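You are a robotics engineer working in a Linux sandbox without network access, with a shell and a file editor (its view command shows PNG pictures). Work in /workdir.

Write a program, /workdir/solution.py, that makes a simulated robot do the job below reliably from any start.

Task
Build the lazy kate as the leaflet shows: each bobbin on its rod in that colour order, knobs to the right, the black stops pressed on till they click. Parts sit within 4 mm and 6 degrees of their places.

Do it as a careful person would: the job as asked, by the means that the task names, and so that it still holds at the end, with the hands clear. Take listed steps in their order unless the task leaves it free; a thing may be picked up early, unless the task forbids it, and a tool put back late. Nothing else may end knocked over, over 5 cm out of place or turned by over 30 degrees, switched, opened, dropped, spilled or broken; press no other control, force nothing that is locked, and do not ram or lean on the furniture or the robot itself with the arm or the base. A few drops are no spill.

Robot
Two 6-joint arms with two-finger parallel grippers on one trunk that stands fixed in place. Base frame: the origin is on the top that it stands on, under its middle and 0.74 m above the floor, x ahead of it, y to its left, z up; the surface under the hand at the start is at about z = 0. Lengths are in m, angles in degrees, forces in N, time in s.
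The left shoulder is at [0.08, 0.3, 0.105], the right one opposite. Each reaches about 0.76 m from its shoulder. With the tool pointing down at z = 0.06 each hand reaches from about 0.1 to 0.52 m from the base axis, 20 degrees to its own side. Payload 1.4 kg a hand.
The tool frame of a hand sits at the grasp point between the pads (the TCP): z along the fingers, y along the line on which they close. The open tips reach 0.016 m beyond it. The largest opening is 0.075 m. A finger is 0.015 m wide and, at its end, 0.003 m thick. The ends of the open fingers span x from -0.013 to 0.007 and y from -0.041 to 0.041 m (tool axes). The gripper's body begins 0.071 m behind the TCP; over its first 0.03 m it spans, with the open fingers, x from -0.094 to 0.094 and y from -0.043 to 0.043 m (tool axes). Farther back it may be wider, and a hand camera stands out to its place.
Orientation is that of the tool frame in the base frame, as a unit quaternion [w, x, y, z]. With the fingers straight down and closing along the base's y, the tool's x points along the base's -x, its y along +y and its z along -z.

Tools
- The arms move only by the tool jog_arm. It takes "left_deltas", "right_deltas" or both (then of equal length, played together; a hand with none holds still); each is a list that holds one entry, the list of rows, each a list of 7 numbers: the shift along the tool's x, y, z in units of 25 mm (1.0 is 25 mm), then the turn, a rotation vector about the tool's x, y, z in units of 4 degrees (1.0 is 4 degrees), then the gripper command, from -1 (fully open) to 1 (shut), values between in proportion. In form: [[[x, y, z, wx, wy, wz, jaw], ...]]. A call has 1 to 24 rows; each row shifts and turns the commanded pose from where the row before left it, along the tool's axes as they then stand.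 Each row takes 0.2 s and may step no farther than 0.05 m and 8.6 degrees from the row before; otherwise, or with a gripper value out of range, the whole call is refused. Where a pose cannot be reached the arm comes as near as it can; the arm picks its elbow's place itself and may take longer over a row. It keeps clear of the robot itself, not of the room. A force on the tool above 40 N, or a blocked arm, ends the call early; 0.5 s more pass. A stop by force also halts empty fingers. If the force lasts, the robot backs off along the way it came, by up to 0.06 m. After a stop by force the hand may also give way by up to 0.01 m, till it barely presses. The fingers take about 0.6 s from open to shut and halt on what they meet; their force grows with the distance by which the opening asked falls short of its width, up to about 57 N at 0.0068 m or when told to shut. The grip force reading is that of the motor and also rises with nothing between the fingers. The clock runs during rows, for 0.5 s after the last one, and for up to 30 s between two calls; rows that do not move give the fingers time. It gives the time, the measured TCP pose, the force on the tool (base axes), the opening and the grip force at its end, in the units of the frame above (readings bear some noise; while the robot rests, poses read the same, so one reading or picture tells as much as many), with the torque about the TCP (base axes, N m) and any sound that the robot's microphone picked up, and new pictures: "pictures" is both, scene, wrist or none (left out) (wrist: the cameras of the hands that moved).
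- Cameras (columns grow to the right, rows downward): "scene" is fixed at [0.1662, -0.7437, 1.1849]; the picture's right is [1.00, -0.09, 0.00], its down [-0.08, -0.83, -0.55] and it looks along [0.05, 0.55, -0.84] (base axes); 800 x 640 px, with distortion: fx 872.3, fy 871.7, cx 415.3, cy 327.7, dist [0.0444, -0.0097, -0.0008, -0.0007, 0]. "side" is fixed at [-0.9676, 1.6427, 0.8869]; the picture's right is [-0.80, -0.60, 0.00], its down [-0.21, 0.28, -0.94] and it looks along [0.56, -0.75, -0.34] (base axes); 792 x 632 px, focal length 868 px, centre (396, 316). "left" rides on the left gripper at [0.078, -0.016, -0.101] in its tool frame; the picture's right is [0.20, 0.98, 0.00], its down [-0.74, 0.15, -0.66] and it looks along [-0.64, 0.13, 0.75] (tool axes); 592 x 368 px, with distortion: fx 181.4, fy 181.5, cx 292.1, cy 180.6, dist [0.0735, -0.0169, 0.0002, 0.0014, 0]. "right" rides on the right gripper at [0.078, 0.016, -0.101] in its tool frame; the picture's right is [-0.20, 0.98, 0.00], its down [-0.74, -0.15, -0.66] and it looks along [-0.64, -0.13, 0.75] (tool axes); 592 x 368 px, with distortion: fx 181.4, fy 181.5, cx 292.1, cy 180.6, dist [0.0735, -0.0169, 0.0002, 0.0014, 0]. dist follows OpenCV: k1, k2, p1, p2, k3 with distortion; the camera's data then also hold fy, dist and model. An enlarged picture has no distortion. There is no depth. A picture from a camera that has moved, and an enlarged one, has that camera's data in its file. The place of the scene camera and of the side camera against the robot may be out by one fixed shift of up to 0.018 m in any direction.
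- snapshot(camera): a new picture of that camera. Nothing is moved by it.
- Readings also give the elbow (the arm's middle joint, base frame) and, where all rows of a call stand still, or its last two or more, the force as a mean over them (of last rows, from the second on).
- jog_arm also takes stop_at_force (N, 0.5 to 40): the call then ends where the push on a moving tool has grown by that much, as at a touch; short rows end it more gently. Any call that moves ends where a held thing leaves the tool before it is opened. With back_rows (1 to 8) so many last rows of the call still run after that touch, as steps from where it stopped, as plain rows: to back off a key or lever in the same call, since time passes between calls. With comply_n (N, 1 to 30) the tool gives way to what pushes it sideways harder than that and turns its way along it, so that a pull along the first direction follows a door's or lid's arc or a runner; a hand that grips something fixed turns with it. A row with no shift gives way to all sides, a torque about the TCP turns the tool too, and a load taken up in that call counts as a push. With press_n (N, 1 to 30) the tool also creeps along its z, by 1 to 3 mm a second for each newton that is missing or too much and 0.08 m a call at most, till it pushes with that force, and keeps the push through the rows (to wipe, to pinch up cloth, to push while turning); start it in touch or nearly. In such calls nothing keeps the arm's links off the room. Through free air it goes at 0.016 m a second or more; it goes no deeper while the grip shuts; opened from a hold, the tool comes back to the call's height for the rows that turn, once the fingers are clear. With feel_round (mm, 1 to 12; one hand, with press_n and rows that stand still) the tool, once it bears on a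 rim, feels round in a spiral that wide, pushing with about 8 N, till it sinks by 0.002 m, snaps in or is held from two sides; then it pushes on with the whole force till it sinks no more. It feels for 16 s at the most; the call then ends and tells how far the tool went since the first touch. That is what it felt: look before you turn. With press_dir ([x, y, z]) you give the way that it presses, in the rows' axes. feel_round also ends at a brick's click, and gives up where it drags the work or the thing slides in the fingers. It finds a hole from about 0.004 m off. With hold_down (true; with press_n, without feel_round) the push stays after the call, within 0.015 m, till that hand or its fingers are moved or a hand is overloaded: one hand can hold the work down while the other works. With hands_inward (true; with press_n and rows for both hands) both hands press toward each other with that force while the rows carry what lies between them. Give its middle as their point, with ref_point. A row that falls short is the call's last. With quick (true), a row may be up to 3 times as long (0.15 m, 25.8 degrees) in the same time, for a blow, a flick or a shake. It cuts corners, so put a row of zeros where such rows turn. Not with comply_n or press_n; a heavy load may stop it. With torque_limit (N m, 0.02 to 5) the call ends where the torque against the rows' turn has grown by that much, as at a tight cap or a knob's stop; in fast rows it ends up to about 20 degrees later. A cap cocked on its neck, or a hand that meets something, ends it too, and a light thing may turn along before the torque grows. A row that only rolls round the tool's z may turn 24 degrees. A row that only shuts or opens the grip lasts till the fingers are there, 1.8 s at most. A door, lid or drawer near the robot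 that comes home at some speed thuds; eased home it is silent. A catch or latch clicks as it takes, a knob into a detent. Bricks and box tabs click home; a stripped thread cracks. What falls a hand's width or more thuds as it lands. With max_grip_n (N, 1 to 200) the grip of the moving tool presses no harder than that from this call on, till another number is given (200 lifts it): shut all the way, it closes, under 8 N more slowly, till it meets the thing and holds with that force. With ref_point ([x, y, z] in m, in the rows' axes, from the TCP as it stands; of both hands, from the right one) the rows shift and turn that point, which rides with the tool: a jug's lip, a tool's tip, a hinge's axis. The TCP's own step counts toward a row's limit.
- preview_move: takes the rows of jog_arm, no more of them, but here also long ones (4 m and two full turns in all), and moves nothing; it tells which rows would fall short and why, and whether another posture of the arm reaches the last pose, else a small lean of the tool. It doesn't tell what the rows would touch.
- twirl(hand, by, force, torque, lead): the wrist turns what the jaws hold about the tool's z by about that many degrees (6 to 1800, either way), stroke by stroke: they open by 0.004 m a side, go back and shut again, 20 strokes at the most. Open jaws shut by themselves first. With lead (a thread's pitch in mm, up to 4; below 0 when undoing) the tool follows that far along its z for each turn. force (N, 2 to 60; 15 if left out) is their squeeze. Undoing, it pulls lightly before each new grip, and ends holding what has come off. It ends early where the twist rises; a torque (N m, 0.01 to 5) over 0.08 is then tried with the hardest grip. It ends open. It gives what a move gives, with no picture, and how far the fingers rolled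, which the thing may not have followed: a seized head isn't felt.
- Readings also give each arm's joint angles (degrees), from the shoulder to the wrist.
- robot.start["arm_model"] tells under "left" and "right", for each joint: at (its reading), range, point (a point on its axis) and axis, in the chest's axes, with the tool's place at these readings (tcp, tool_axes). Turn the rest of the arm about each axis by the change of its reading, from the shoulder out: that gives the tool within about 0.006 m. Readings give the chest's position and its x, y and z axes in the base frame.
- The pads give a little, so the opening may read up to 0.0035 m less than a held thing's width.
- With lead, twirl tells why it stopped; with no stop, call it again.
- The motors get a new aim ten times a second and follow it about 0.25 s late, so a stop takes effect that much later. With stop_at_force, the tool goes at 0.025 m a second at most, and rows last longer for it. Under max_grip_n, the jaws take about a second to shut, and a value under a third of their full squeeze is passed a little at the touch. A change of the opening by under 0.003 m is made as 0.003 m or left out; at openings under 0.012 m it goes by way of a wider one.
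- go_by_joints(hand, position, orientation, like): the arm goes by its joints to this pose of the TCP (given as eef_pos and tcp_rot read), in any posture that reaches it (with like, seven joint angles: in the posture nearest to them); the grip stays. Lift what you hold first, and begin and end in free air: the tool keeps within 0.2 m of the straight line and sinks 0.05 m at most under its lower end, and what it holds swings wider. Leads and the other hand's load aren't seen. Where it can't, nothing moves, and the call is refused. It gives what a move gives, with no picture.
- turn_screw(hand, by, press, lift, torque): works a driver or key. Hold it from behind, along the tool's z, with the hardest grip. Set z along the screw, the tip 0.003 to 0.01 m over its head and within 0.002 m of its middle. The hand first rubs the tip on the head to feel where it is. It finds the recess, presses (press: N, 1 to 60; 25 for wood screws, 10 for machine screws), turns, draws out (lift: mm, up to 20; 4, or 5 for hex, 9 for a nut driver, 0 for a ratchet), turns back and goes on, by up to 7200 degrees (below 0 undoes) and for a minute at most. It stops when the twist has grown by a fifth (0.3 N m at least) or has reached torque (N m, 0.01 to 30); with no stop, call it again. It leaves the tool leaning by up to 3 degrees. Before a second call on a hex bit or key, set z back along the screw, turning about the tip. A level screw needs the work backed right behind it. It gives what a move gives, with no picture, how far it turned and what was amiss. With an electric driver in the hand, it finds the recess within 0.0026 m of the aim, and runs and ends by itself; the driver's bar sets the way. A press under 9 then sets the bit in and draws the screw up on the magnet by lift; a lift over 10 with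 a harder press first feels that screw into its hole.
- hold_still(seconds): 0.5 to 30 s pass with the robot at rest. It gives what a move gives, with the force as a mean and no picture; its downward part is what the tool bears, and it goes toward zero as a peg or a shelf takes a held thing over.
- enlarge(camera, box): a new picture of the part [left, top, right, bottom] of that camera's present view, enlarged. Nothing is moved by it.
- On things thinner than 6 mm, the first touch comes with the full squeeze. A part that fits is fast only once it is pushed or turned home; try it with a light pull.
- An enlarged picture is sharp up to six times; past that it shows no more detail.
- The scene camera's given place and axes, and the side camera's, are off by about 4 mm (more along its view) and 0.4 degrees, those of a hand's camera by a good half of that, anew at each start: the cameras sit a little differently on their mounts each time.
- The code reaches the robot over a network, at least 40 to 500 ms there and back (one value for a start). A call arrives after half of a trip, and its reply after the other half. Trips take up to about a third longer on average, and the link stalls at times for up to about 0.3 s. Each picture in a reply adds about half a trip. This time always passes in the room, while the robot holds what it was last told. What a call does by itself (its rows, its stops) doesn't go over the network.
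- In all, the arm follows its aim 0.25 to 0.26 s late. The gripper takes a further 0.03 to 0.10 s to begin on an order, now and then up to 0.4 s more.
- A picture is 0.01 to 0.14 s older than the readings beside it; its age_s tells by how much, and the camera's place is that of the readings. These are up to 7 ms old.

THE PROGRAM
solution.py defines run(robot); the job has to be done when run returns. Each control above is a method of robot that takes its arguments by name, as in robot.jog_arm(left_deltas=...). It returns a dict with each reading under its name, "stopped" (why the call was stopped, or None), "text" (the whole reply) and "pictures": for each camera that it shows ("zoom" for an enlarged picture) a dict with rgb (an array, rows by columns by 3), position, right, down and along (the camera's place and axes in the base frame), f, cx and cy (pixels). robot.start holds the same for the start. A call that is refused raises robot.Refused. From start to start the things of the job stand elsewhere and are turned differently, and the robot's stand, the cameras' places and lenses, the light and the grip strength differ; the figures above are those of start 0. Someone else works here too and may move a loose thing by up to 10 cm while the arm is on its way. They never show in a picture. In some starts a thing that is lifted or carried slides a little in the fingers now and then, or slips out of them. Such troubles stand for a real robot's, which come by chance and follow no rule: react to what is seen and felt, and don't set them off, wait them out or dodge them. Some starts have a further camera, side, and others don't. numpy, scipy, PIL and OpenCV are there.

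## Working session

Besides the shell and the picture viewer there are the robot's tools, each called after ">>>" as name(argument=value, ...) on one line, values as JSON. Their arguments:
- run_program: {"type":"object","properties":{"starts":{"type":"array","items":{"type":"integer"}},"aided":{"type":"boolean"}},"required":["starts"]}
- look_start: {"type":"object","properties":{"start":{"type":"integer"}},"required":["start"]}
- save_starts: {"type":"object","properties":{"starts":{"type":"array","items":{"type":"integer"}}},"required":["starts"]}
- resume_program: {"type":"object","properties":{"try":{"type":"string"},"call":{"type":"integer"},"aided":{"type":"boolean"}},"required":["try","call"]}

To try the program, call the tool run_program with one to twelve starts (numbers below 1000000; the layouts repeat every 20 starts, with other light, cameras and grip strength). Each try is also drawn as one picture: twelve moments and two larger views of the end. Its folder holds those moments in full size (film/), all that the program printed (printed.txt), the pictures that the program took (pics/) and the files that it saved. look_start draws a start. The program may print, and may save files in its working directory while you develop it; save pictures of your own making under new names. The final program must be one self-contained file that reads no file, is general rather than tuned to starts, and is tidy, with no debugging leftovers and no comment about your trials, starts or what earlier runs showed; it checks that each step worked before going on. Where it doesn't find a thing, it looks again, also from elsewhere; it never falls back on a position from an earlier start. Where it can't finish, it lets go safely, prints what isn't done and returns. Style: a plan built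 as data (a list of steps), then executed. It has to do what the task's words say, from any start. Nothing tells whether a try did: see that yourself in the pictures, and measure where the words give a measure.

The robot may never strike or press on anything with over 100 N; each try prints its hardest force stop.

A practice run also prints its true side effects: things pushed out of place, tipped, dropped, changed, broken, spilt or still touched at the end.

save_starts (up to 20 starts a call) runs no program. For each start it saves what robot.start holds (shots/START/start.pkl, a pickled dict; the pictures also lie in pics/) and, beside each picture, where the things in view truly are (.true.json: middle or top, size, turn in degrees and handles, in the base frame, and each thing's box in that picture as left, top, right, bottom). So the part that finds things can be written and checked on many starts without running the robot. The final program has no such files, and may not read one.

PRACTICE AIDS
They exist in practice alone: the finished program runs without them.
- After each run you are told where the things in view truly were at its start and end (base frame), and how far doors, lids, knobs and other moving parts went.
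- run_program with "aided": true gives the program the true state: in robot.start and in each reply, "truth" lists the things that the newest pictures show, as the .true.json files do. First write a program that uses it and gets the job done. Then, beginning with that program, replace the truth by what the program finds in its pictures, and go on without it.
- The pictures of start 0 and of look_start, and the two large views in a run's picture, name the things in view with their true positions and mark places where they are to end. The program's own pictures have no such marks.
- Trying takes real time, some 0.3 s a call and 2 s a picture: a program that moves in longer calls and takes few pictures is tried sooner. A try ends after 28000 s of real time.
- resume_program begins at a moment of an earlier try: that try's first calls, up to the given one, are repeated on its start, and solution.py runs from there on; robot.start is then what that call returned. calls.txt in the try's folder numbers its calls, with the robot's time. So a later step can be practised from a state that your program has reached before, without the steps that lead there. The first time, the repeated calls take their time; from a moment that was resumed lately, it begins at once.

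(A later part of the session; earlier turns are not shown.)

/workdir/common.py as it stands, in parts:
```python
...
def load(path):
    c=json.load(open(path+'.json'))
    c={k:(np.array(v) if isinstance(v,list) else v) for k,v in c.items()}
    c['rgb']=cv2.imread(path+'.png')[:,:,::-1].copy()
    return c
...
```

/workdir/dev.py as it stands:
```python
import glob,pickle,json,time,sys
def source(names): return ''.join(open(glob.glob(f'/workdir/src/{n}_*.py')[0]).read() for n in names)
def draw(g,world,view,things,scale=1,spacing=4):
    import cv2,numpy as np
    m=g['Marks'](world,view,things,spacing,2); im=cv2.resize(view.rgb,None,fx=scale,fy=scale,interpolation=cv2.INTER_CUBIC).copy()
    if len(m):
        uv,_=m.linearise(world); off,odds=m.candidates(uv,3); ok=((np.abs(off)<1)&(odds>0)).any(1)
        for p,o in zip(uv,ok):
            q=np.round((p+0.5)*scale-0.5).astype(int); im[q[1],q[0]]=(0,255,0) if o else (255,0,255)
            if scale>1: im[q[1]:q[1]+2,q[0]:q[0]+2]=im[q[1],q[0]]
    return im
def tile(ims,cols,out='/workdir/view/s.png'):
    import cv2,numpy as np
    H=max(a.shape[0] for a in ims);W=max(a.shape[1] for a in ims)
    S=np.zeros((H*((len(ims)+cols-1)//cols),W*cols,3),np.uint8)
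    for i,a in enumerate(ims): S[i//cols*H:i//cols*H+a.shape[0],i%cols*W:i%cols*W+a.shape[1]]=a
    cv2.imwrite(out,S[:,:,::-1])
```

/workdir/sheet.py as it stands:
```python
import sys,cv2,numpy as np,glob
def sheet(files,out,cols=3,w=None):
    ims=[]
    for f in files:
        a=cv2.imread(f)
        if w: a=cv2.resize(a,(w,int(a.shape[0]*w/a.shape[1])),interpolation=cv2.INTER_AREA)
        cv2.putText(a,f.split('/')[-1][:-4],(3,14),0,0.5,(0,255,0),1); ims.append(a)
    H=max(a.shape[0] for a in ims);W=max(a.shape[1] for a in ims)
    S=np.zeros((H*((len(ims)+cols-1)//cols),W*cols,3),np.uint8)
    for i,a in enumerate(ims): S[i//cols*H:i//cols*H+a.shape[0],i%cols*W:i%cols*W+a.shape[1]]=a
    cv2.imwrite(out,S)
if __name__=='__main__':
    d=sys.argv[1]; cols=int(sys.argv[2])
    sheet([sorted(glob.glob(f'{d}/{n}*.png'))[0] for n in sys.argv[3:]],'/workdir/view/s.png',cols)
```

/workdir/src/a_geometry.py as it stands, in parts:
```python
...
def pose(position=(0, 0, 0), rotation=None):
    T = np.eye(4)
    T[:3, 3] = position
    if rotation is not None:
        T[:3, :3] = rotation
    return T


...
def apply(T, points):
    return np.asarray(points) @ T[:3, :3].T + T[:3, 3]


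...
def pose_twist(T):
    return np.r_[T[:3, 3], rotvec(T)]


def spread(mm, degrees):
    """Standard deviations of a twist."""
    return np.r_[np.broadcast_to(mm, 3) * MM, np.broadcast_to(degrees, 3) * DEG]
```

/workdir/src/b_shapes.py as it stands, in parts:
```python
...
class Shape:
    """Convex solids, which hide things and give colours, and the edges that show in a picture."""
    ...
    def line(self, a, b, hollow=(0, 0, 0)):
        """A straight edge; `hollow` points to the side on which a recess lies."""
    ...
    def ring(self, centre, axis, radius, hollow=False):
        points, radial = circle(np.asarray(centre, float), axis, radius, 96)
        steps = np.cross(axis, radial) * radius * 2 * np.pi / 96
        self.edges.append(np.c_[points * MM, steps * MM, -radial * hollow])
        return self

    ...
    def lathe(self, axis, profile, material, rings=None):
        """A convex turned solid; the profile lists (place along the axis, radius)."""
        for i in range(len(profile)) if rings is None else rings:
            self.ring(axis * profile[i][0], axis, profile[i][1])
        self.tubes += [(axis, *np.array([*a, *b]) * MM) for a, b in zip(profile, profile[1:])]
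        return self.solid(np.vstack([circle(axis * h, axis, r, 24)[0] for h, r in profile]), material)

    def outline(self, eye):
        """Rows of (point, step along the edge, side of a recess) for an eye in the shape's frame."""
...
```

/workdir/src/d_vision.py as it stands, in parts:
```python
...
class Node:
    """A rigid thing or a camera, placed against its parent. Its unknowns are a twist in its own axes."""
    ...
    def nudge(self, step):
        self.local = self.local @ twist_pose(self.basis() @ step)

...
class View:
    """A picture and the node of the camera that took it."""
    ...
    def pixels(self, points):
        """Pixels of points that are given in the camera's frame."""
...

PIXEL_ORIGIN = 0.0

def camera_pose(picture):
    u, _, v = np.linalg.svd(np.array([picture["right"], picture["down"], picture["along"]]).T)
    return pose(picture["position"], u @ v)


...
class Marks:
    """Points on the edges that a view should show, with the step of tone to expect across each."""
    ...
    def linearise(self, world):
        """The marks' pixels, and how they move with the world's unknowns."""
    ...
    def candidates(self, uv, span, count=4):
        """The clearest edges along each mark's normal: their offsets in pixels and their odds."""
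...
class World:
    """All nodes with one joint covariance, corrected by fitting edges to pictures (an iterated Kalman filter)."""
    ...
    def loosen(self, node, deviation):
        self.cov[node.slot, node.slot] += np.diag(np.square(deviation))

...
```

View /workdir/view/s.png

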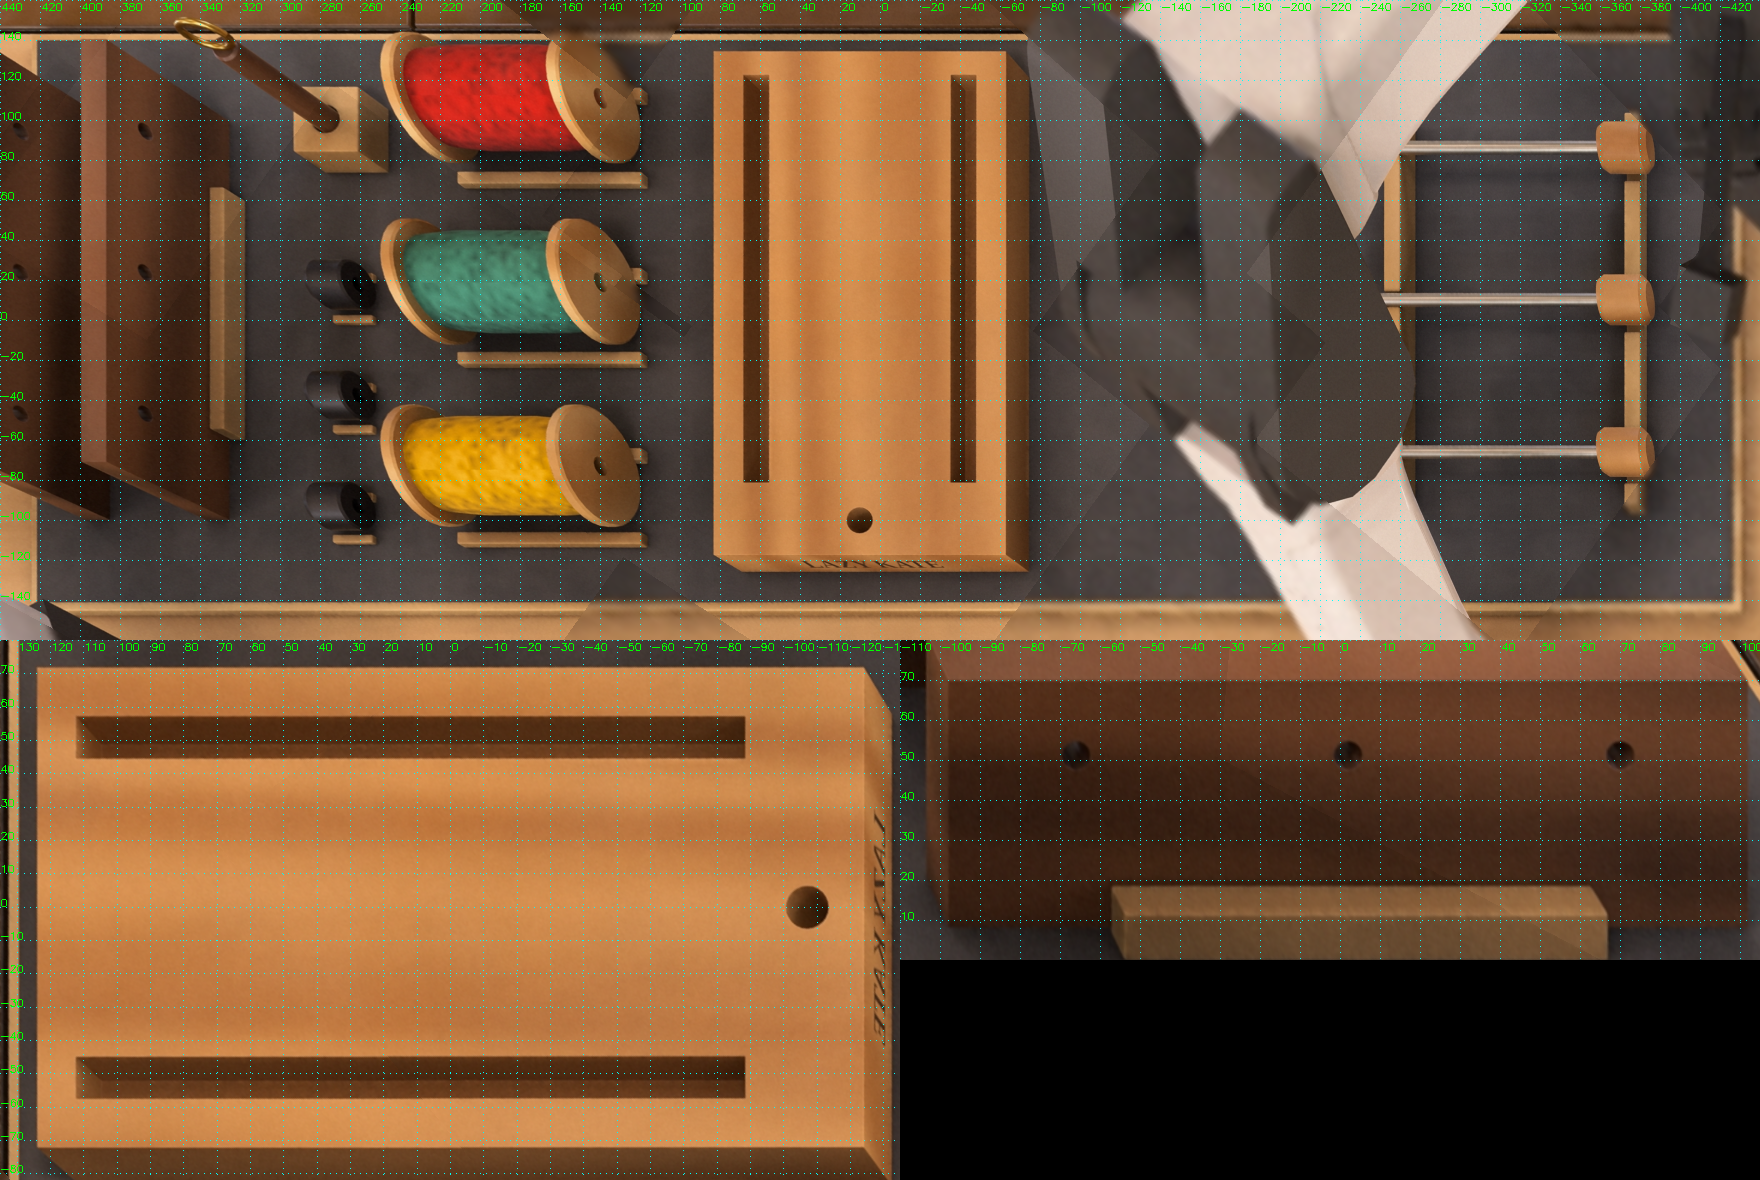

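```bash
cd /workdir; cat > cal2.py <<'EOF'
from dev import *; from common import load,save
import os
from scipy.spatial import cKDTree
exec(source('abd'))
D=dict(slot_y=51,slot_w=12.6,slot_l=200.6,slot_x=12,ph_x=-107,ph_r=6.3,hole_p=68,hole_z=12.5,hole_r=3.5,
 fl_in=37.5,fl_c=0.8,bore=4,y_end=20,y_mid=22,y_h=15,
 k_out=-11,k_in=11,k_co=3,k_ro=8,k_ci=2,k_ri=9,sh_r=3,tip=142,tip_l=6,tip_r=1,rod_y=-378.5,rod_z=27,
 s_c=5,s_r=8,s_hole=3.5,s_y=265,p_top=79,p_r=6,p_c=1.5,ring_z=88.5,ring_R=9.5,ring_r=6.5,
 mat_x=282,mat_y=852,br_x=23,br_w=5,br_h=4.5,br_l=91,sr_x=11,sr_w=3.5,sr_h=2.5,sr_l=20,dr_y=10.3,dr_w=8,dr_h=12,dr_l=120,
 pb_w=30,pb_h=20,fb_y=-262,fb_w=8,fb_h=18,fb_l=196,rb_y=-378,rb_w=8,rb_h=10,rb_l=196,base_l=248,base_w=144,base_h=20,board_l=200,board_w=12,board_h=62,fl_r=27,fl_out=42.5,k_r=11,s_R=11,s_l=10)
if os.path.exists('dims.json'): D.update(json.load(open('dims.json')))
def shapes(D):
    d=type('D',(),D); S={}
    k=Shape().box((2,0,5),(d.mat_x,d.mat_y,6),'mat',False).box((2,0,3.5),(290,860,7),'rail',False)
    for s in(-1,1):
        k.line((2+s*d.mat_x/2,-420,8),(2+s*d.mat_x/2,420,8)).line((-135,s*d.mat_y/2,8),(139,s*d.mat_y/2,8))
        for x in(-84,6,96): k.box((x+s*d.br_x,165,8+d.br_h/2),(d.br_w,d.br_l,d.br_h),'rail')
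        for x in(-96,-41,14): k.box((x+s*d.sr_x,265,8+d.sr_h/2),(d.sr_w,d.sr_l,d.sr_h),'rail')
        for y in(335,395): k.box((2,y+s*d.dr_y,8+d.dr_h/2),(d.dr_l,d.dr_w,d.dr_h),'rail')
    k.box((92,265,8+d.pb_h/2),(d.pb_w,d.pb_w,d.pb_h),'rail').box((2,d.fb_y,8+d.fb_h/2),(d.fb_l,d.fb_w,d.fb_h),'rail').box((2,d.rb_y,8+d.rb_h/2),(d.rb_l,d.rb_w,d.rb_h),'rail')
    S['kit']=k
    b=Shape().box((0,0,d.base_h/2-10),(d.base_l,d.base_w,d.base_h),'base'); z=d.base_h-10
    for y in(-d.slot_y,d.slot_y):
        for s in(-1,1):
            b.line((d.slot_x-d.slot_l/2,y+s*d.slot_w/2,z),(d.slot_x+d.slot_l/2,y+s*d.slot_w/2,z),-s*Y)
            b.line((d.slot_x+s*d.slot_l/2,y-d.slot_w/2,z),(d.slot_x+s*d.slot_l/2,y+d.slot_w/2,z),-s*X)
    S['base']=b.ring((d.ph_x,0,z),Z,d.ph_r,True)
    b=Shape().box((0,0,d.board_h/2-31),(d.board_l,d.board_w,d.board_h),'board')
    for x in(-d.hole_p,0,d.hole_p):
        for s in(-1,1): b.ring((x,s*d.board_w/2,d.hole_z),Y,d.hole_r,True)
    S['board']=b
    for c in('red','teal','yellow'):
        b=Shape().lathe(Y,[(-d.fl_in,d.y_end),(-d.y_h,d.y_mid),(d.y_h,d.y_mid),(d.fl_in,d.y_end)],c,(0,3))
        for s in(-1,1): b.lathe(Y,[(s*d.fl_in,d.fl_r),(s*(d.fl_out-d.fl_c),d.fl_r),(s*d.fl_out,d.fl_r-d.fl_c)],'flange',(0,2)).ring((0,s*d.fl_out,0),Y,d.bore,True)
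        S[c]=b
    o=d.rod_y+378.5
    S['rod']=Shape().lathe(Y,[(o+d.k_out,d.k_ro),(o+d.k_out+d.k_co,d.k_r),(o+d.k_in-d.k_ci,d.k_r),(o+d.k_in,d.k_ri)],'knob').lathe(Y,[(o+d.k_in,d.sh_r),(o+d.tip-d.tip_l,d.sh_r),(o+d.tip,d.tip_r)],'steel',(0,2))
    o=d.s_y-265
    S['stop']=Shape().lathe(Y,[(o-d.s_l,d.s_R),(o+d.s_l-d.s_c,d.s_R),(o+d.s_l,d.s_r)],'stop').ring((0,o-d.s_l,0),Y,d.s_hole,True)
    S['post']=Shape().lathe(Z,[(10,d.p_r),(d.p_top-d.p_c,d.p_r),(d.p_top,d.p_r-d.p_c)],'post',(1,2)).ring((0,0,d.ring_z),X,d.ring_R).ring((0,0,d.ring_z),X,d.ring_r)
    return S
def world_for(b,D):
    w=World(); P=lambda x,y,z: pose(b+np.array([x,y,z])*MM); S=shapes(D)
    L=[('kit',P(0,0,0)),('base',P(0,0,18)),('board',P(2,335,39)),('board',P(2,395,39)),('yellow',P(-84,165,35)),('teal',P(6,165,35)),('red',P(96,165,35)),('post',P(92,265,0))]
    L+=[('rod',P(x,-378.5,27)) for x in(-73,2,77)]+[('stop',P(x,265,19)) for x in(-96,-41,14)]
    return w,[w.add(Node(n,T,S[n]),spread(0,0)) for n,T in L]
RUNS={'004_start4':[0.315,0.005,0],'004_start13':[0.315,0.055,0]}
def groups(run):
    "list of (log entry, camera name, plain picture, zooms)"
    log=pickle.load(open(f'runs/{run}/log.pkl','rb')); files=sorted(glob.glob(f'runs/{run}/pics/*.png')); zs=[f for f in files if 'zoom' in f]
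    plain={c:[f for f in files if f.endswith(c+'.png')] for c in('left','right','scene','side')}; G=[];cur={}
    for tag,r,pics,_ in log:
        for c in pics:
            if c=='zoom': cur[tag.strip()][3].append(load(zs.pop(0)[:-4]))
            else: cur[c]=[r,c,load(plain[c].pop(0)[:-4]),[]]; G.append(cur[c])
    return G
if __name__=='__main__':
    data=[]
    cache=pickle.load(open('cams.pkl','rb')) if os.path.exists('cams.pkl') else {}
    for run,b in RUNS.items():
        for gi,(r,c,pic,zs) in enumerate(groups(run)):
            w,th=world_for(np.array(b),D); T0=camera_pose(pic); t=time.time()
            if (run,gi) in cache: cam=w.add(Node('cam',cache[run,gi]),spread(2,0.3))
            else:
                cam=w.add(Node('cam',T0),spread(8,0.5) if c in('scene','side') else spread(8,2.5))
                sup=w.fit([View(pic,cam)],th); w.loosen(cam,spread(1,0.2))
                print(run,gi,c,np.round(pose_twist(inv(T0)@cam.T)/spread(1,1),1),np.sum(list(sup.values()),0),'%.1fs'%(time.time()-t))
            views=[View(z,cam) for z in zs] or [View(pic,cam)]
            cache[run,gi]=cam.T
            if zs: data.append((run,gi,w,th,cam,views))
    keys=list(D)
    for it in range(int(sys.argv[1])):
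        S=shapes(D); SP=[shapes({**D,k:D[k]+0.02}) for k in keys]; A=np.eye(len(keys))/2.0**2; g=np.zeros(len(keys)); tot=[0,0,0]; back=[]
        for run,gi,w,th,cam,views in data:
            for n in th: n.shape=S[n.name]
            rows=[]
            for v in views:
                m=Marks(w,v,th,8,2); uv,J=m.linearise(w); J=np.einsum('ni,nij->nj',m.normal,J)[:,cam.slot]
                width=max(0.7,float(sys.argv[2])*0.7**it); off,odds=m.candidates(uv,np.ceil(3*width))
                bel=np.exp(np.minimum(odds,2.5)-0.5*(off/width)**2); bel/=bel.sum(1,keepdims=True)+1; wt=bel.sum(1); goal=(bel*off).sum(1)/(wt+1e-9)
                JD=np.zeros((len(m),len(keys)))
                for i,n in enumerate(th):
                    mine=m.owner==i
                    if not mine.any(): continue
                    T=inv(cam.T)@n.T; eye=inv(T)[:3,3]; o0=n.shape.outline(eye); idx=cKDTree(o0[:,:3]).query(m.local[mine])[1]
                    for j,sp in enumerate(SP):
                        if all(np.array_equal(a[1],b[1]) and a[2]==b[2] for a,b in zip(sp[n.name].solids,n.shape.solids)) and all(np.array_equal(a,b) for a,b in zip(sp[n.name].edges,n.shape.edges)): continue
                        o1=sp[n.name].outline(eye); p=o1[idx,:3] if len(o1)==len(o0) else o1[cKDTree(o1[:,:3]).query(m.local[mine])[1],:3]
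                        JD[mine,j]=np.sum((v.pixels(apply(T,p))-uv[mine])*m.normal[mine],1)/0.02
                rows.append((J,JD,goal,wt))
            J,JD,goal,wt=(np.concatenate(a) for a in zip(*rows))
            H=np.linalg.inv(J.T@(J*wt[:,None])+np.diag(spread(3,0.5)**-2)); B=J.T@(JD*wt[:,None]); h=J.T@(wt*goal)
            A+=JD.T@(JD*wt[:,None])-B.T@H@B; g+=JD.T@(wt*goal)-B.T@H@h; back.append((H,B,h)); tot=np.add(tot,[wt.sum(),len(wt),(wt*goal**2).sum()])
        step=np.linalg.solve(A,g)
        for (run,gi,w,th,cam,views),(H,B,h) in zip(data,back): cam.nudge(H@(h-B@step)); cache[run,gi]=cam.T
        for k,s in zip(keys,step): D[k]=float(D[k]+s)
        print(it,tot[0]/tot[1],np.sqrt(tot[2]/tot[0]),keys[np.abs(step).argmax()],np.abs(step).max())
    print({k:round(v,2) for k,v in D.items()}); json.dump(D,open('dims.json','w')); pickle.dump(cache,open('cams.pkl','wb'))
    pick=[d for d in data if d[0]=='004_start4']
    tile([draw(globals(),d[2],d[5][0],d[3],1,3) for d in pick if d[5][0].extent[0]==592][:12],3)
EOF
time python3 cal2.py 5 3.5
```

```text
004_start4 0 scene [ 3.2  7.3 -5.8 -0.  -0.4 -0.1] [ 927. 1152.] 1.2s
004_start4 1 right [ 1.5  2.  -2.3  1.4 -0.6 -3.1] [362. 421.] 0.5s
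004_start4 2 left [ 0.6 -6.7  1.5 -3.  -1.1 -0.9] [575. 716.] 0.7s
004_start4 3 side [ 8.2  7.5 -4.7 -0.4 -0.1 -0. ] [ 827. 1106.] 0.9s
004_start4 4 right [-0.2  0.5 -2.   1.5 -0.8 -2.8] [390. 451.] 0.5s
004_start4 5 left [ 0.  -5.5 -0.3 -3.2 -1.1 -0.7] [597. 696.] 0.8s
004_start4 6 right [-3.6  6.1 -2.4  3.   0.9 -1.4] [ 695. 1004.] 1.1s
004_start4 7 left [-5.  -2.6  3.2 -2.6  0.1  0.4] [ 792. 1107.] 1.1s
004_start4 8 right [-6.   7.6 -0.8  2.9  2.6 -0.2] [396. 820.] 0.6s
004_start4 9 left [-5.8  3.   4.5 -1.7  1.2  2. ] [545. 822.] 0.9s
004_start4 10 right [-5.5  1.  -3.5  2.9  2.5  0. ] [488. 764.] 0.8s
004_start4 11 left [-3.7  1.1  4.2 -1.7  1.4  2.1] [582. 871.] 0.9s
004_start4 12 right [-5.2  0.9 -5.1  3.6  1.7 -0.6] [285. 559.] 0.5s
004_start4 13 left [-0.4 -2.8 -1.4 -2.7 -1.1 -1. ] [669. 762.] 1.0s
004_start4 14 right [-5.7 -0.1 -5.   3.9  1.1 -1.8] [401. 652.] 0.7s
004_start4 15 left [ 1.1 -0.6 -0.8 -2.9 -0.7 -0.3] [583. 699.] 1.1s
004_start4 16 right [-7.1  0.  -2.   2.4 -0.7 -3.7] [542. 858.] 1.4s
004_start4 17 left [ 1.2 -5.9  2.3 -3.2 -0.8 -0.8] [666. 917.] 1.2s
004_start4 18 right [-3.   2.3 -2.9  3.2 -0.  -1.5] [657. 971.] 1.4s
004_start4 19 left [-3.9 -4.7 -3.8 -1.1 -1.1 -1.3] [677. 842.] 1.1s
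004_start4 20 right [ 0.8  3.5 -2.   2.1  0.1 -2.6] [375. 482.] 0.6s
004_start4 21 left [-7.2  1.1  7.4 -2.   0.4  1.4] [245. 384.] 0.5s
004_start4 22 right [-2.  -0.9  0.2  1.2 -0.6 -3.3] [449. 583.] 0.8s
004_start4 23 left [-7.8  0.9  9.1 -1.8 -0.1  0.8] [381. 440.] 0.6s
004_start4 24 right [ 2.3  2.2 -2.2  1.8  0.1 -2.3] [383. 439.] 0.6s
004_start4 25 left [-4.3 -8.4 -0.6 -0.7 -1.2 -0.9] [ 804. 1120.] 1.4s
004_start4 26 scene [ 3.6  6.5 -6.  -0.1 -0.4 -0.1] [ 893. 1150.] 1.1s
004_start4 27 right [ 4.4  2.5 -0.5  2.4  1.  -1.2] [370. 417.] 0.6s
004_start4 28 left [ 4.6 -6.8  3.1 -3.5 -0.4 -0.5] [518. 650.] 0.9s
004_start13 0 scene [-8.   7.   6.3 -0.  -0.  -0.1] [ 908. 1300.] 1.3s
004_start13 1 right [-5.1  2.  -0.9  1.6  2.6  0.2] [319. 356.] 0.5s
004_start13 2 left [ -2.8 -10.2  -1.6  -4.    0.3  -1. ] [655. 767.] 1.0s
004_start13 3 side [-2.3  6.7  0.9  0.1 -0.2 -0. ] [ 762. 1011.] 0.9s
004_start13 4 right [-5.3  1.5 -0.8  2.2  2.  -0.3] [386. 475.] 0.6s
004_start13 5 left [-0.8 -7.5 -3.5 -4.   0.9 -0.7] [587. 687.] 0.9s
004_start13 6 right [-7.  -0.1  1.2  1.   2.9  0.9] [ 711. 1024.] 1.3s
004_start13 7 left [-8.6 -3.3 -2.  -2.8  1.9  0.9] [ 848. 1124.] 1.4s
004_start13 8 right [-7.1 -3.1  4.4 -1.6  2.7  0.4] [446. 806.] 0.7s
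004_start13 9 left [-9.7  5.  -1.2 -0.3  2.4  2.6] [536. 826.] 1.1s
004_start13 10 right [-6.9 -7.3  0.3 -0.5  3.   0.7] [493. 740.] 1.0s
004_start13 11 left [-8.5  1.2 -4.4  0.3  2.9  2. ] [608. 879.] 1.1s
004_start13 12 right [-7.9 -6.4 -1.4  1.   3.   0.6] [304. 545.] 0.5s
004_start13 13 left [-2.3 -3.8 -4.9 -3.8  0.4 -1.1] [662. 746.] 0.9s
004_start13 14 right [-8.2 -6.8 -0.8  2.   3.2  0.1] [395. 640.] 0.6s
004_start13 15 left [ 1.  -2.4 -6.3 -3.5  1.1  0. ] [590. 683.] 0.9s
004_start13 16 right [-12.6  -0.7  -0.2   3.2   1.9  -1.4] [502. 831.] 1.0s
004_start13 17 left [-0.3 -8.7 -1.6 -3.7  1.2 -0.5] [667. 892.] 1.1s
004_start13 18 right [-7.  -1.4  0.5  1.5  2.3  0.3] [630. 947.] 1.2s
004_start13 19 left [-9.2 -5.3 -8.3 -2.8 -0.6 -2.9] [684. 842.] 1.0s
004_start13 20 right [-3.9  2.5  0.6  1.9  2.7  0.1] [382. 499.] 0.6s
004_start13 21 left [-11.8   4.5   2.8  -1.6   2.3   1.7] [255. 395.] 0.5s
004_start13 22 right [-7.6  0.8  1.   2.6  1.8 -1.2] [473. 596.] 0.7s
004_start13 23 left [-13.8   4.4   5.4  -2.1   1.8   1.1] [358. 423.] 0.6s
004_start13 24 right [-3.6  1.1  0.1  1.3  2.9  0.6] [373. 428.] 0.5s
004_start13 25 left [ -9.2 -10.4  -5.2  -2.3  -1.2  -2.7] [ 830. 1123.] 1.4s
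004_start13 26 scene [-7.8  6.7  6.2 -0.1 -0.  -0.1] [ 851. 1297.] 1.3s
004_start13 27 right [-1.6 -2.1  4.7  0.4  3.6  1.5] [372. 414.] 0.5s
004_start13 28 left [ 3.4 -8.7 -1.6 -3.1  1.7 -0.1] [519. 638.] 0.8s
0 0.7688486933104481 2.442915476421148 fb_l 1.8435418441809714
1 0.7760974723273092 1.1523530700842544 rb_l 1.045450385216114
2 0.758501621544711 0.7950349614249442 br_l 0.3413713398102951
3 0.7351778850254252 0.661400483920741 br_l 0.2759891851138055
4 0.7086702191267777 0.5676920801625173 fl_c 0.1801631487741987
{'slot_y': 50.96, 'slot_w': 12.55, 'slot_l': 200.87, 'slot_x': 11.87, 'ph_x': -107.12, 'ph_r': 6.26, 'hole_p': 68.07, 'hole_z': 12.33, 'hole_r': 3.37, 'fl_in': 37.19, 'fl_c': 0.79, 'bore': 3.74, 'y_end': 19.87, 'y_mid': 22.0, 'y_h': 15.0, 'k_out': -11.57, 'k_in': 12.62, 'k_co': 3.02, 'k_ro': 7.99, 'k_ci': 2.8, 'k_ri': 8.89, 'sh_r': 2.91, 'tip': 142.0, 'tip_l': 6.0, 'tip_r': 0.44, 'rod_y': -377.44, 'rod_z': 27.0, 's_c': 3.94, 's_r': 7.77, 's_hole': 3.1, 's_y': 265.38, 'p_top': 79.0, 'p_r': 5.9, 'p_c': 0.95, 'ring_z': 88.21, 'ring_R': 9.43, 'ring_r': 7.49, 'mat_x': 282.27, 'mat_y': 851.34, 'br_x': 24.97, 'br_w': 5.78, 'br_h': 4.53, 'br_l': 91.65, 'sr_x': 12.34, 'sr_w': 3.84, 'sr_h': 2.25, 'sr_l': 19.22, 'dr_y': 10.25, 'dr_w': 6.9, 'dr_h': 11.43, 'dr_l': 119.77, 'pb_w': 31.71, 'pb_h': 17.68, 'fb_y': -261.62, 'fb_w': 7.93, 'fb_h': 19.4, 'fb_l': 194.21, 'rb_y': -377.83, 'rb_w': 7.9, 'rb_h': 11.36, 'rb_l': 193.78, 'base_l': 248.21, 'base_w': 143.79, 'base_h': 20.1, 'board_l': 199.98, 'board_w': 11.9, 'board_h': 61.97, 'fl_r': 26.8, 'fl_out': 42.67, 'k_r': 11.01, 's_R': 10.87, 's_l': 9.63}
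real	1m39.556s
user	2m46.930s
sys	0m2.395s
```

View /workdir/view/s.png

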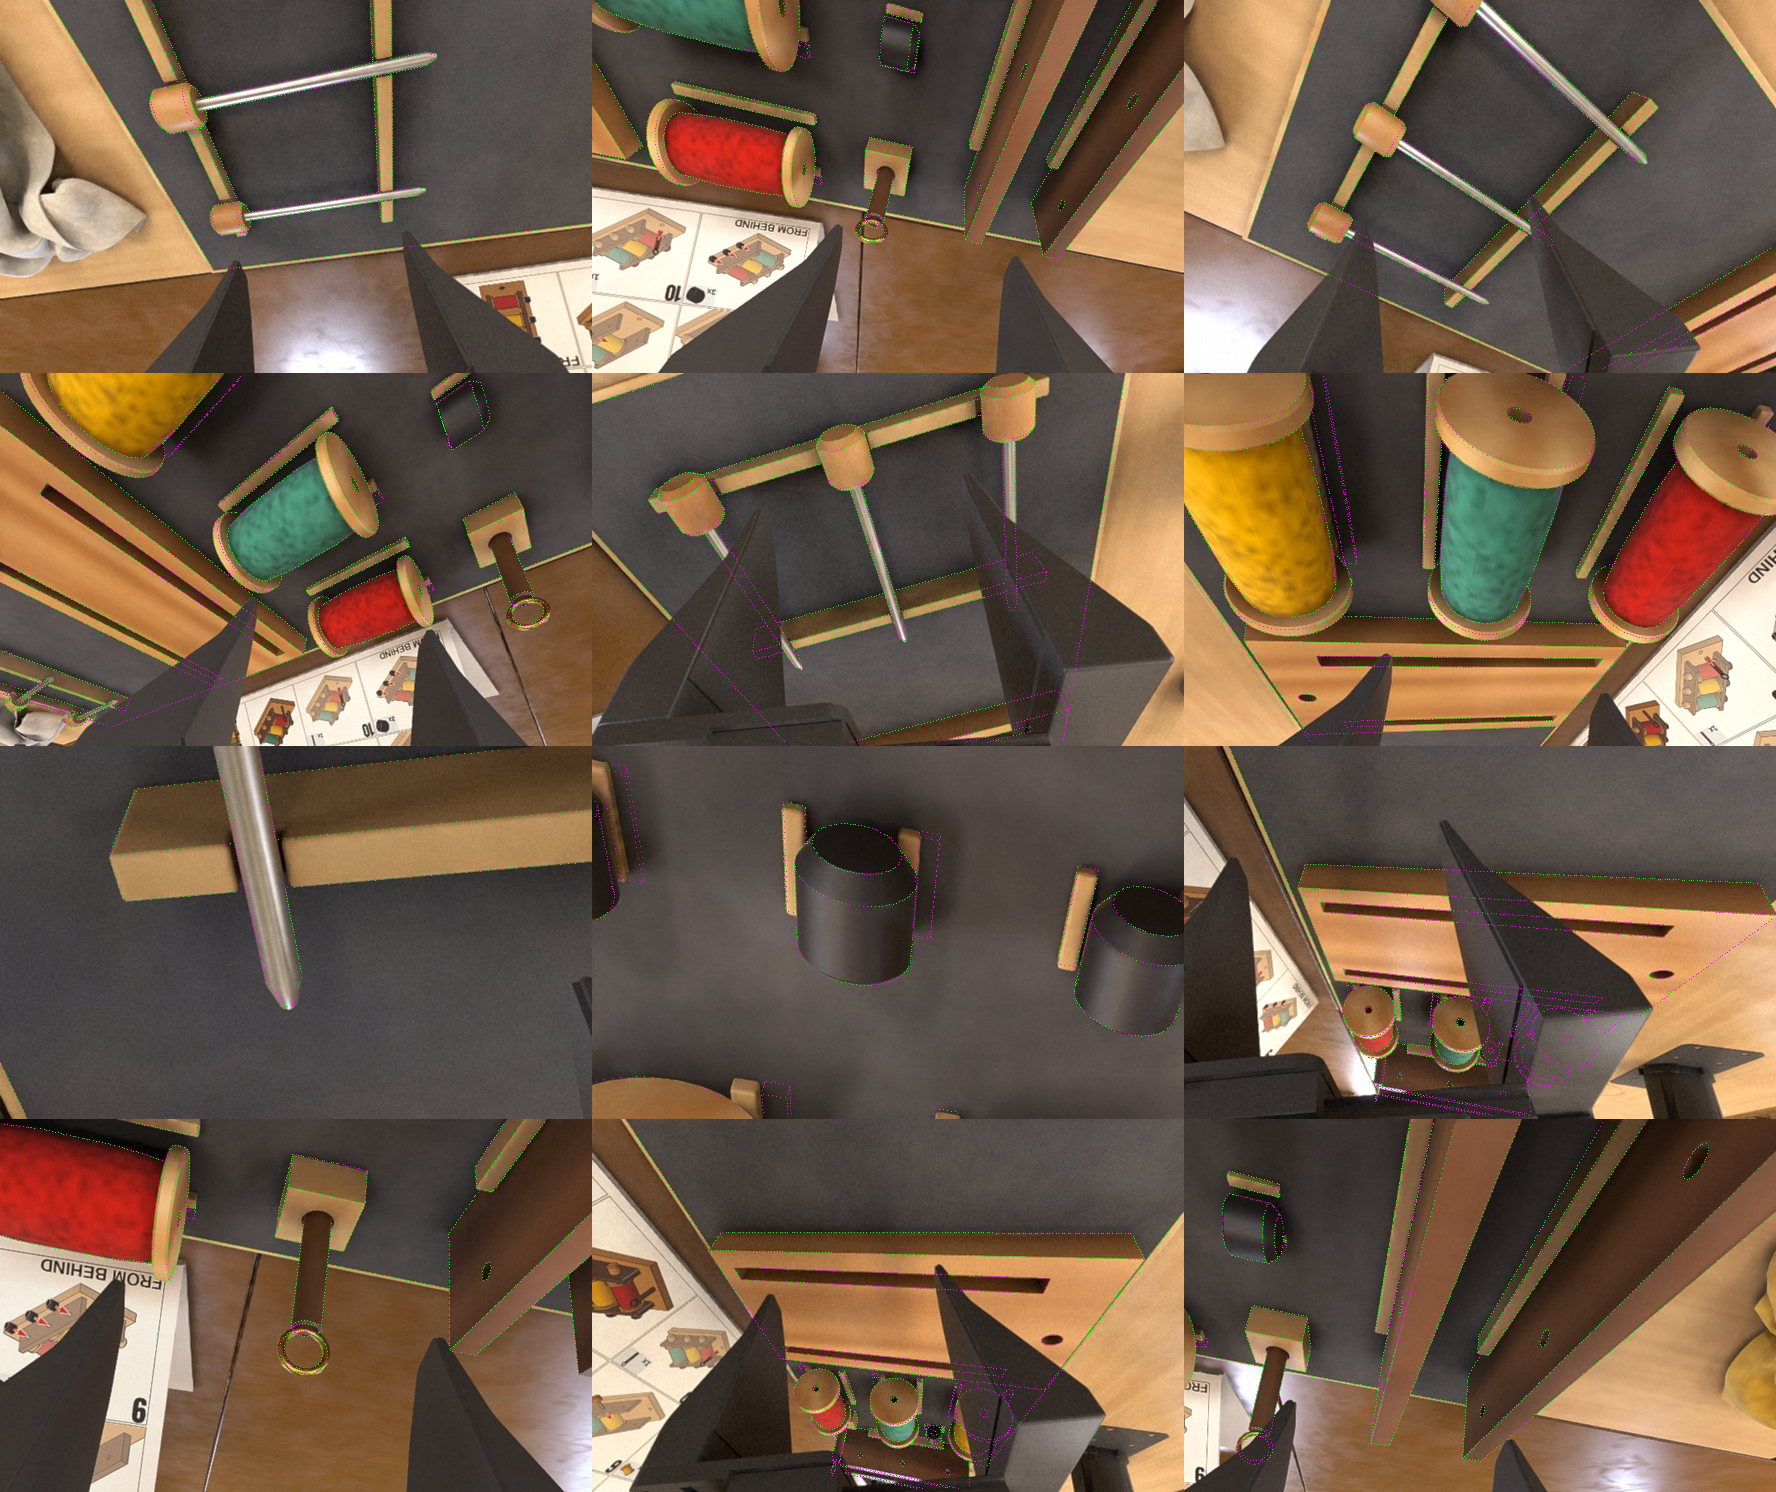

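```bash
cd /workdir; python3 - <<'EOF'
s=open('cal2.py').read()
s=s.replace("if os.path.exists('dims.json'): D.update(json.load(open('dims.json')))","D.update(br_o=-4,sr_o=-2,rod_x=0,bob_x=0,bob_z=0,stop_x=0,stop_z=0,post_x=0,post_y=0)\nif os.path.exists('dims.json'): D.update(json.load(open('dims.json')))")
s=s.replace("x+s*d.br_x","x+d.br_o+s*d.br_x").replace("x+s*d.sr_x","x+d.sr_o+s*d.sr_x")
s=s.replace("    return S\n","""    def mv(sh,v):
        sh.off=np.array(v)*MM
    for c in S: S[c].off=np.zeros(3)
    mv(S['rod'],(d.rod_x,0,d.rod_z-27)); mv(S['stop'],(d.stop_x,0,d.stop_z)); mv(S['post'],(d.post_x,d.post_y,0))
    for c in('red','teal','yellow'): mv(S[c],(d.bob_x,0,d.bob_z))
    return S
""")
s=s.replace("for n in th: n.shape=S[n.name]","for n in th: n.local=n.local@pose(S[n.name].off-getattr(n,'off',0)); n.off=S[n.name].off; n.shape=S[n.name]")
s=s.replace("if all(np.array_equal(a[1]","do=sp[n.name].off-n.off\n                        if not do.any() and all(a[1:]==b[1:] for a,b in zip(sp[n.name].tubes,n.shape.tubes)) and all(np.array_equal(a[1]")
s=s.replace("apply(T,p)","apply(T,p+do)").replace("A=np.eye(len(keys))/2.0**2","A=np.eye(len(keys))/1.0**2")
open('cal2.py','w').write(s)
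import json
D=json.load(open('dims.json')); D.update(br_x=21,sr_x=10.3,br_o=-4,sr_o=-2); json.dump(D,open('dims.json','w'))
EOF
cat > cal3.py <<'EOF'
import cal2; from cal2 import *
cache=pickle.load(open('cams.pkl','rb'))
for po in (0,-0.25,-0.5,-0.75):
    cal2.PIXEL_ORIGIN=po; out=[]
    run='004_start4'
    for gi,(r,c,pic,zs) in list(enumerate(groups(run)))[4:26:2]:
        Ts=[]
        for p in (pic,zs[0]):
            w,th=world_for(np.array(RUNS[run]),D); cam=w.add(Node('cam',cache[run,gi]),spread(0.5,0.15)); w.fit([View(p,cam)],th); Ts.append(cam.T)
        out.append(pose_twist(inv(Ts[0])@Ts[1])/spread(1,1))
    print(po,np.round(np.median(out,0),3),np.round(np.std(out,0),3))
EOF
export OMP_NUM_THREADS=1 OPENBLAS_NUM_THREADS=1; python3 cal3.py
```

```text
0 [-0.022 -0.114 -0.041  0.042  0.03  -0.01 ] [0.26  0.503 0.398 0.168 0.119 0.057]
-0.25 [ 0.085 -0.096 -0.048  0.038  0.047  0.007] [0.288 0.507 0.408 0.162 0.114 0.062]
-0.5 [ 0.137 -0.076 -0.101  0.029  0.033  0.007] [0.291 0.493 0.417 0.152 0.105 0.064]
-0.75 [ 0.176 -0.064 -0.059  0.021  0.026  0.001] [0.294 0.484 0.421 0.143 0.097 0.067]
```

```bash
cd /workdir; cat > cal3.py <<'EOF'
import cal2; from cal2 import *
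for gi,(r,c,pic,zs) in list(enumerate(groups('004_start4')))[4:27:2]:
    z=zs[0]; vz=View(z,None); vp=View(pic,None); H,W=z['rgb'].shape[:2]; mag=z['f']/pic['f']
    gx,gy=np.meshgrid(np.arange(W),np.arange(H)); P=np.stack([(gx-z['cx'])/z['f'],(gy-z['cy'])/z['f'],np.ones_like(gx)],-1)
    uv=vp.pixels(P).astype(np.float32); a=cv2.remap(pic['rgb'],uv[...,0],uv[...,1],cv2.INTER_CUBIC).astype(np.float32).mean(2); b=cv2.GaussianBlur(z['rgb'].astype(np.float32).mean(2),(0,0),0.5*mag)
    M=np.eye(2,3,dtype=np.float32); _,M=cv2.findTransformECC(a,b,M,cv2.MOTION_AFFINE)
    print(c,round(mag,2),'shift zoom px',np.round(M@[W/2,H/2,1]-[W/2,H/2],2),'if origin -0.5:',round(0.5*(mag-1),2),np.round([M[0,0],M[1,1]],4))
EOF
export OMP_NUM_THREADS=1 OPENBLAS_NUM_THREADS=1; python3 cal3.py
```

```text
right 1.69 shift zoom px [0.42 0.41] if origin -0.5: 0.35 [0.9994 0.9982]
right 1.68 shift zoom px [-0.5   1.19] if origin -0.5: 0.34 [0.9992 0.9969]
right 2.07 shift zoom px [0.39 0.69] if origin -0.5: 0.53 [0.9997 0.9965]
right 6.04 shift zoom px [ 3.14 -0.5 ] if origin -0.5: 2.52 [1.0012 0.993 ]
right 2.09 shift zoom px [0.32 0.29] if origin -0.5: 0.54 [0.9994 0.998 ]
right 1.67 shift zoom px [0.08 0.17] if origin -0.5: 0.33 [1.0006 0.9992]
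right 3.18 shift zoom px [1.59 0.44] if origin -0.5: 1.09 [1.0009 0.9997]
right 1.69 shift zoom px [0.31 0.21] if origin -0.5: 0.35 [0.9997 0.9984]
right 2.09 shift zoom px [0.34 0.45] if origin -0.5: 0.54 [1.0002 0.9992]
right 6.06 shift zoom px [1.27 4.2 ] if origin -0.5: 2.53 [0.9874 0.964 ]
right 1.7 shift zoom px [0.24 0.3 ] if origin -0.5: 0.35 [0.9998 0.9983]
scene 6.01 shift zoom px [1.88 2.56] if origin -0.5: 2.5 [1.0001 1.0011]
```

```bash
cd /workdir; sed -i 's/^PIXEL_ORIGIN = 0.0/PIXEL_ORIGIN = -0.5/' src/d_vision.py; export OMP_NUM_THREADS=1 OPENBLAS_NUM_THREADS=1; time python3 cal2.py 9 3; python3 - <<'EOF'
import cv2,numpy as np
d='/workdir/runs/004_start4/pics/'
from sheet import sheet
sheet([d+'038_left.png',d+'035_right.png',d+'035_left.png',d+'038_right.png'],'view/s2.png',2,w=888)
EOF
```

```text
0 0.7997209560372397 1.1323460618450274 y_h 3.9109253525132366
1 0.7881301072072712 0.7468944927513275 y_h 1.6506765637381469
2 0.7704575701180614 0.6234762704433208 y_h 0.8530970905584039
3 0.7518689543871797 0.528515213822742 y_h 0.3566828465736427
4 0.7287409936548556 0.45241836602156144 y_h 0.33835578647842857
5 0.7269431189001698 0.4285352420507266 y_h 0.1860976239929307
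6 0.7267192295429012 0.42028515383185017 y_h 0.158545367978957
7 0.7266356907056549 0.4156134100166996 tip_l 0.11634987767893656
8 0.7261421349694385 0.4134375505129298 rb_l 0.07085035320785972
{'slot_y': 50.97, 'slot_w': 12.57, 'slot_l': 200.69, 'slot_x': 12.07, 'ph_x': -106.87, 'ph_r': 6.33, 'hole_p': 67.99, 'hole_z': 11.98, 'hole_r': 3.4, 'fl_in': 37.31, 'fl_c': 0.97, 'bore': 4.15, 'y_end': 19.92, 'y_mid': 21.97, 'y_h': 22.61, 'k_out': -11.48, 'k_in': 12.72, 'k_co': 3.02, 'k_ro': 7.97, 'k_ci': 2.92, 'k_ri': 8.87, 'sh_r': 2.95, 'tip': 141.79, 'tip_l': 4.85, 'tip_r': 0.34, 'rod_y': -377.47, 'rod_z': 26.83, 's_c': 4.0, 's_r': 7.94, 's_hole': 2.76, 's_y': 265.52, 'p_top': 78.56, 'p_r': 5.89, 'p_c': 1.0, 'ring_z': 87.95, 'ring_R': 9.62, 'ring_r': 7.55, 'mat_x': 281.86, 'mat_y': 851.0, 'br_x': 21.02, 'br_w': 5.83, 'br_h': 4.23, 'br_l': 91.77, 'sr_x': 10.54, 'sr_w': 3.83, 'sr_h': 2.18, 'sr_l': 19.76, 'dr_y': 10.37, 'dr_w': 6.96, 'dr_h': 11.14, 'dr_l': 119.57, 'pb_w': 31.7, 'pb_h': 17.34, 'fb_y': -261.7, 'fb_w': 7.89, 'fb_h': 19.28, 'fb_l': 194.22, 'rb_y': -377.75, 'rb_w': 7.9, 'rb_h': 11.26, 'rb_l': 193.68, 'base_l': 247.78, 'base_w': 143.94, 'base_h': 19.74, 'board_l': 199.69, 'board_w': 12.01, 'board_h': 61.55, 'fl_r': 26.97, 'fl_out': 42.61, 'k_r': 11.02, 's_R': 10.94, 's_l': 9.56, 'br_o': -3.78, 'sr_o': -1.8, 'rod_x': 0.26, 'bob_x': 0.58, 'bob_z': -0.64, 'stop_x': 0.2, 'stop_z': -0.57, 'post_x': 0.21, 'post_y': 0.12}
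real	1m33.614s
user	1m32.928s
sys	0m0.664s
```

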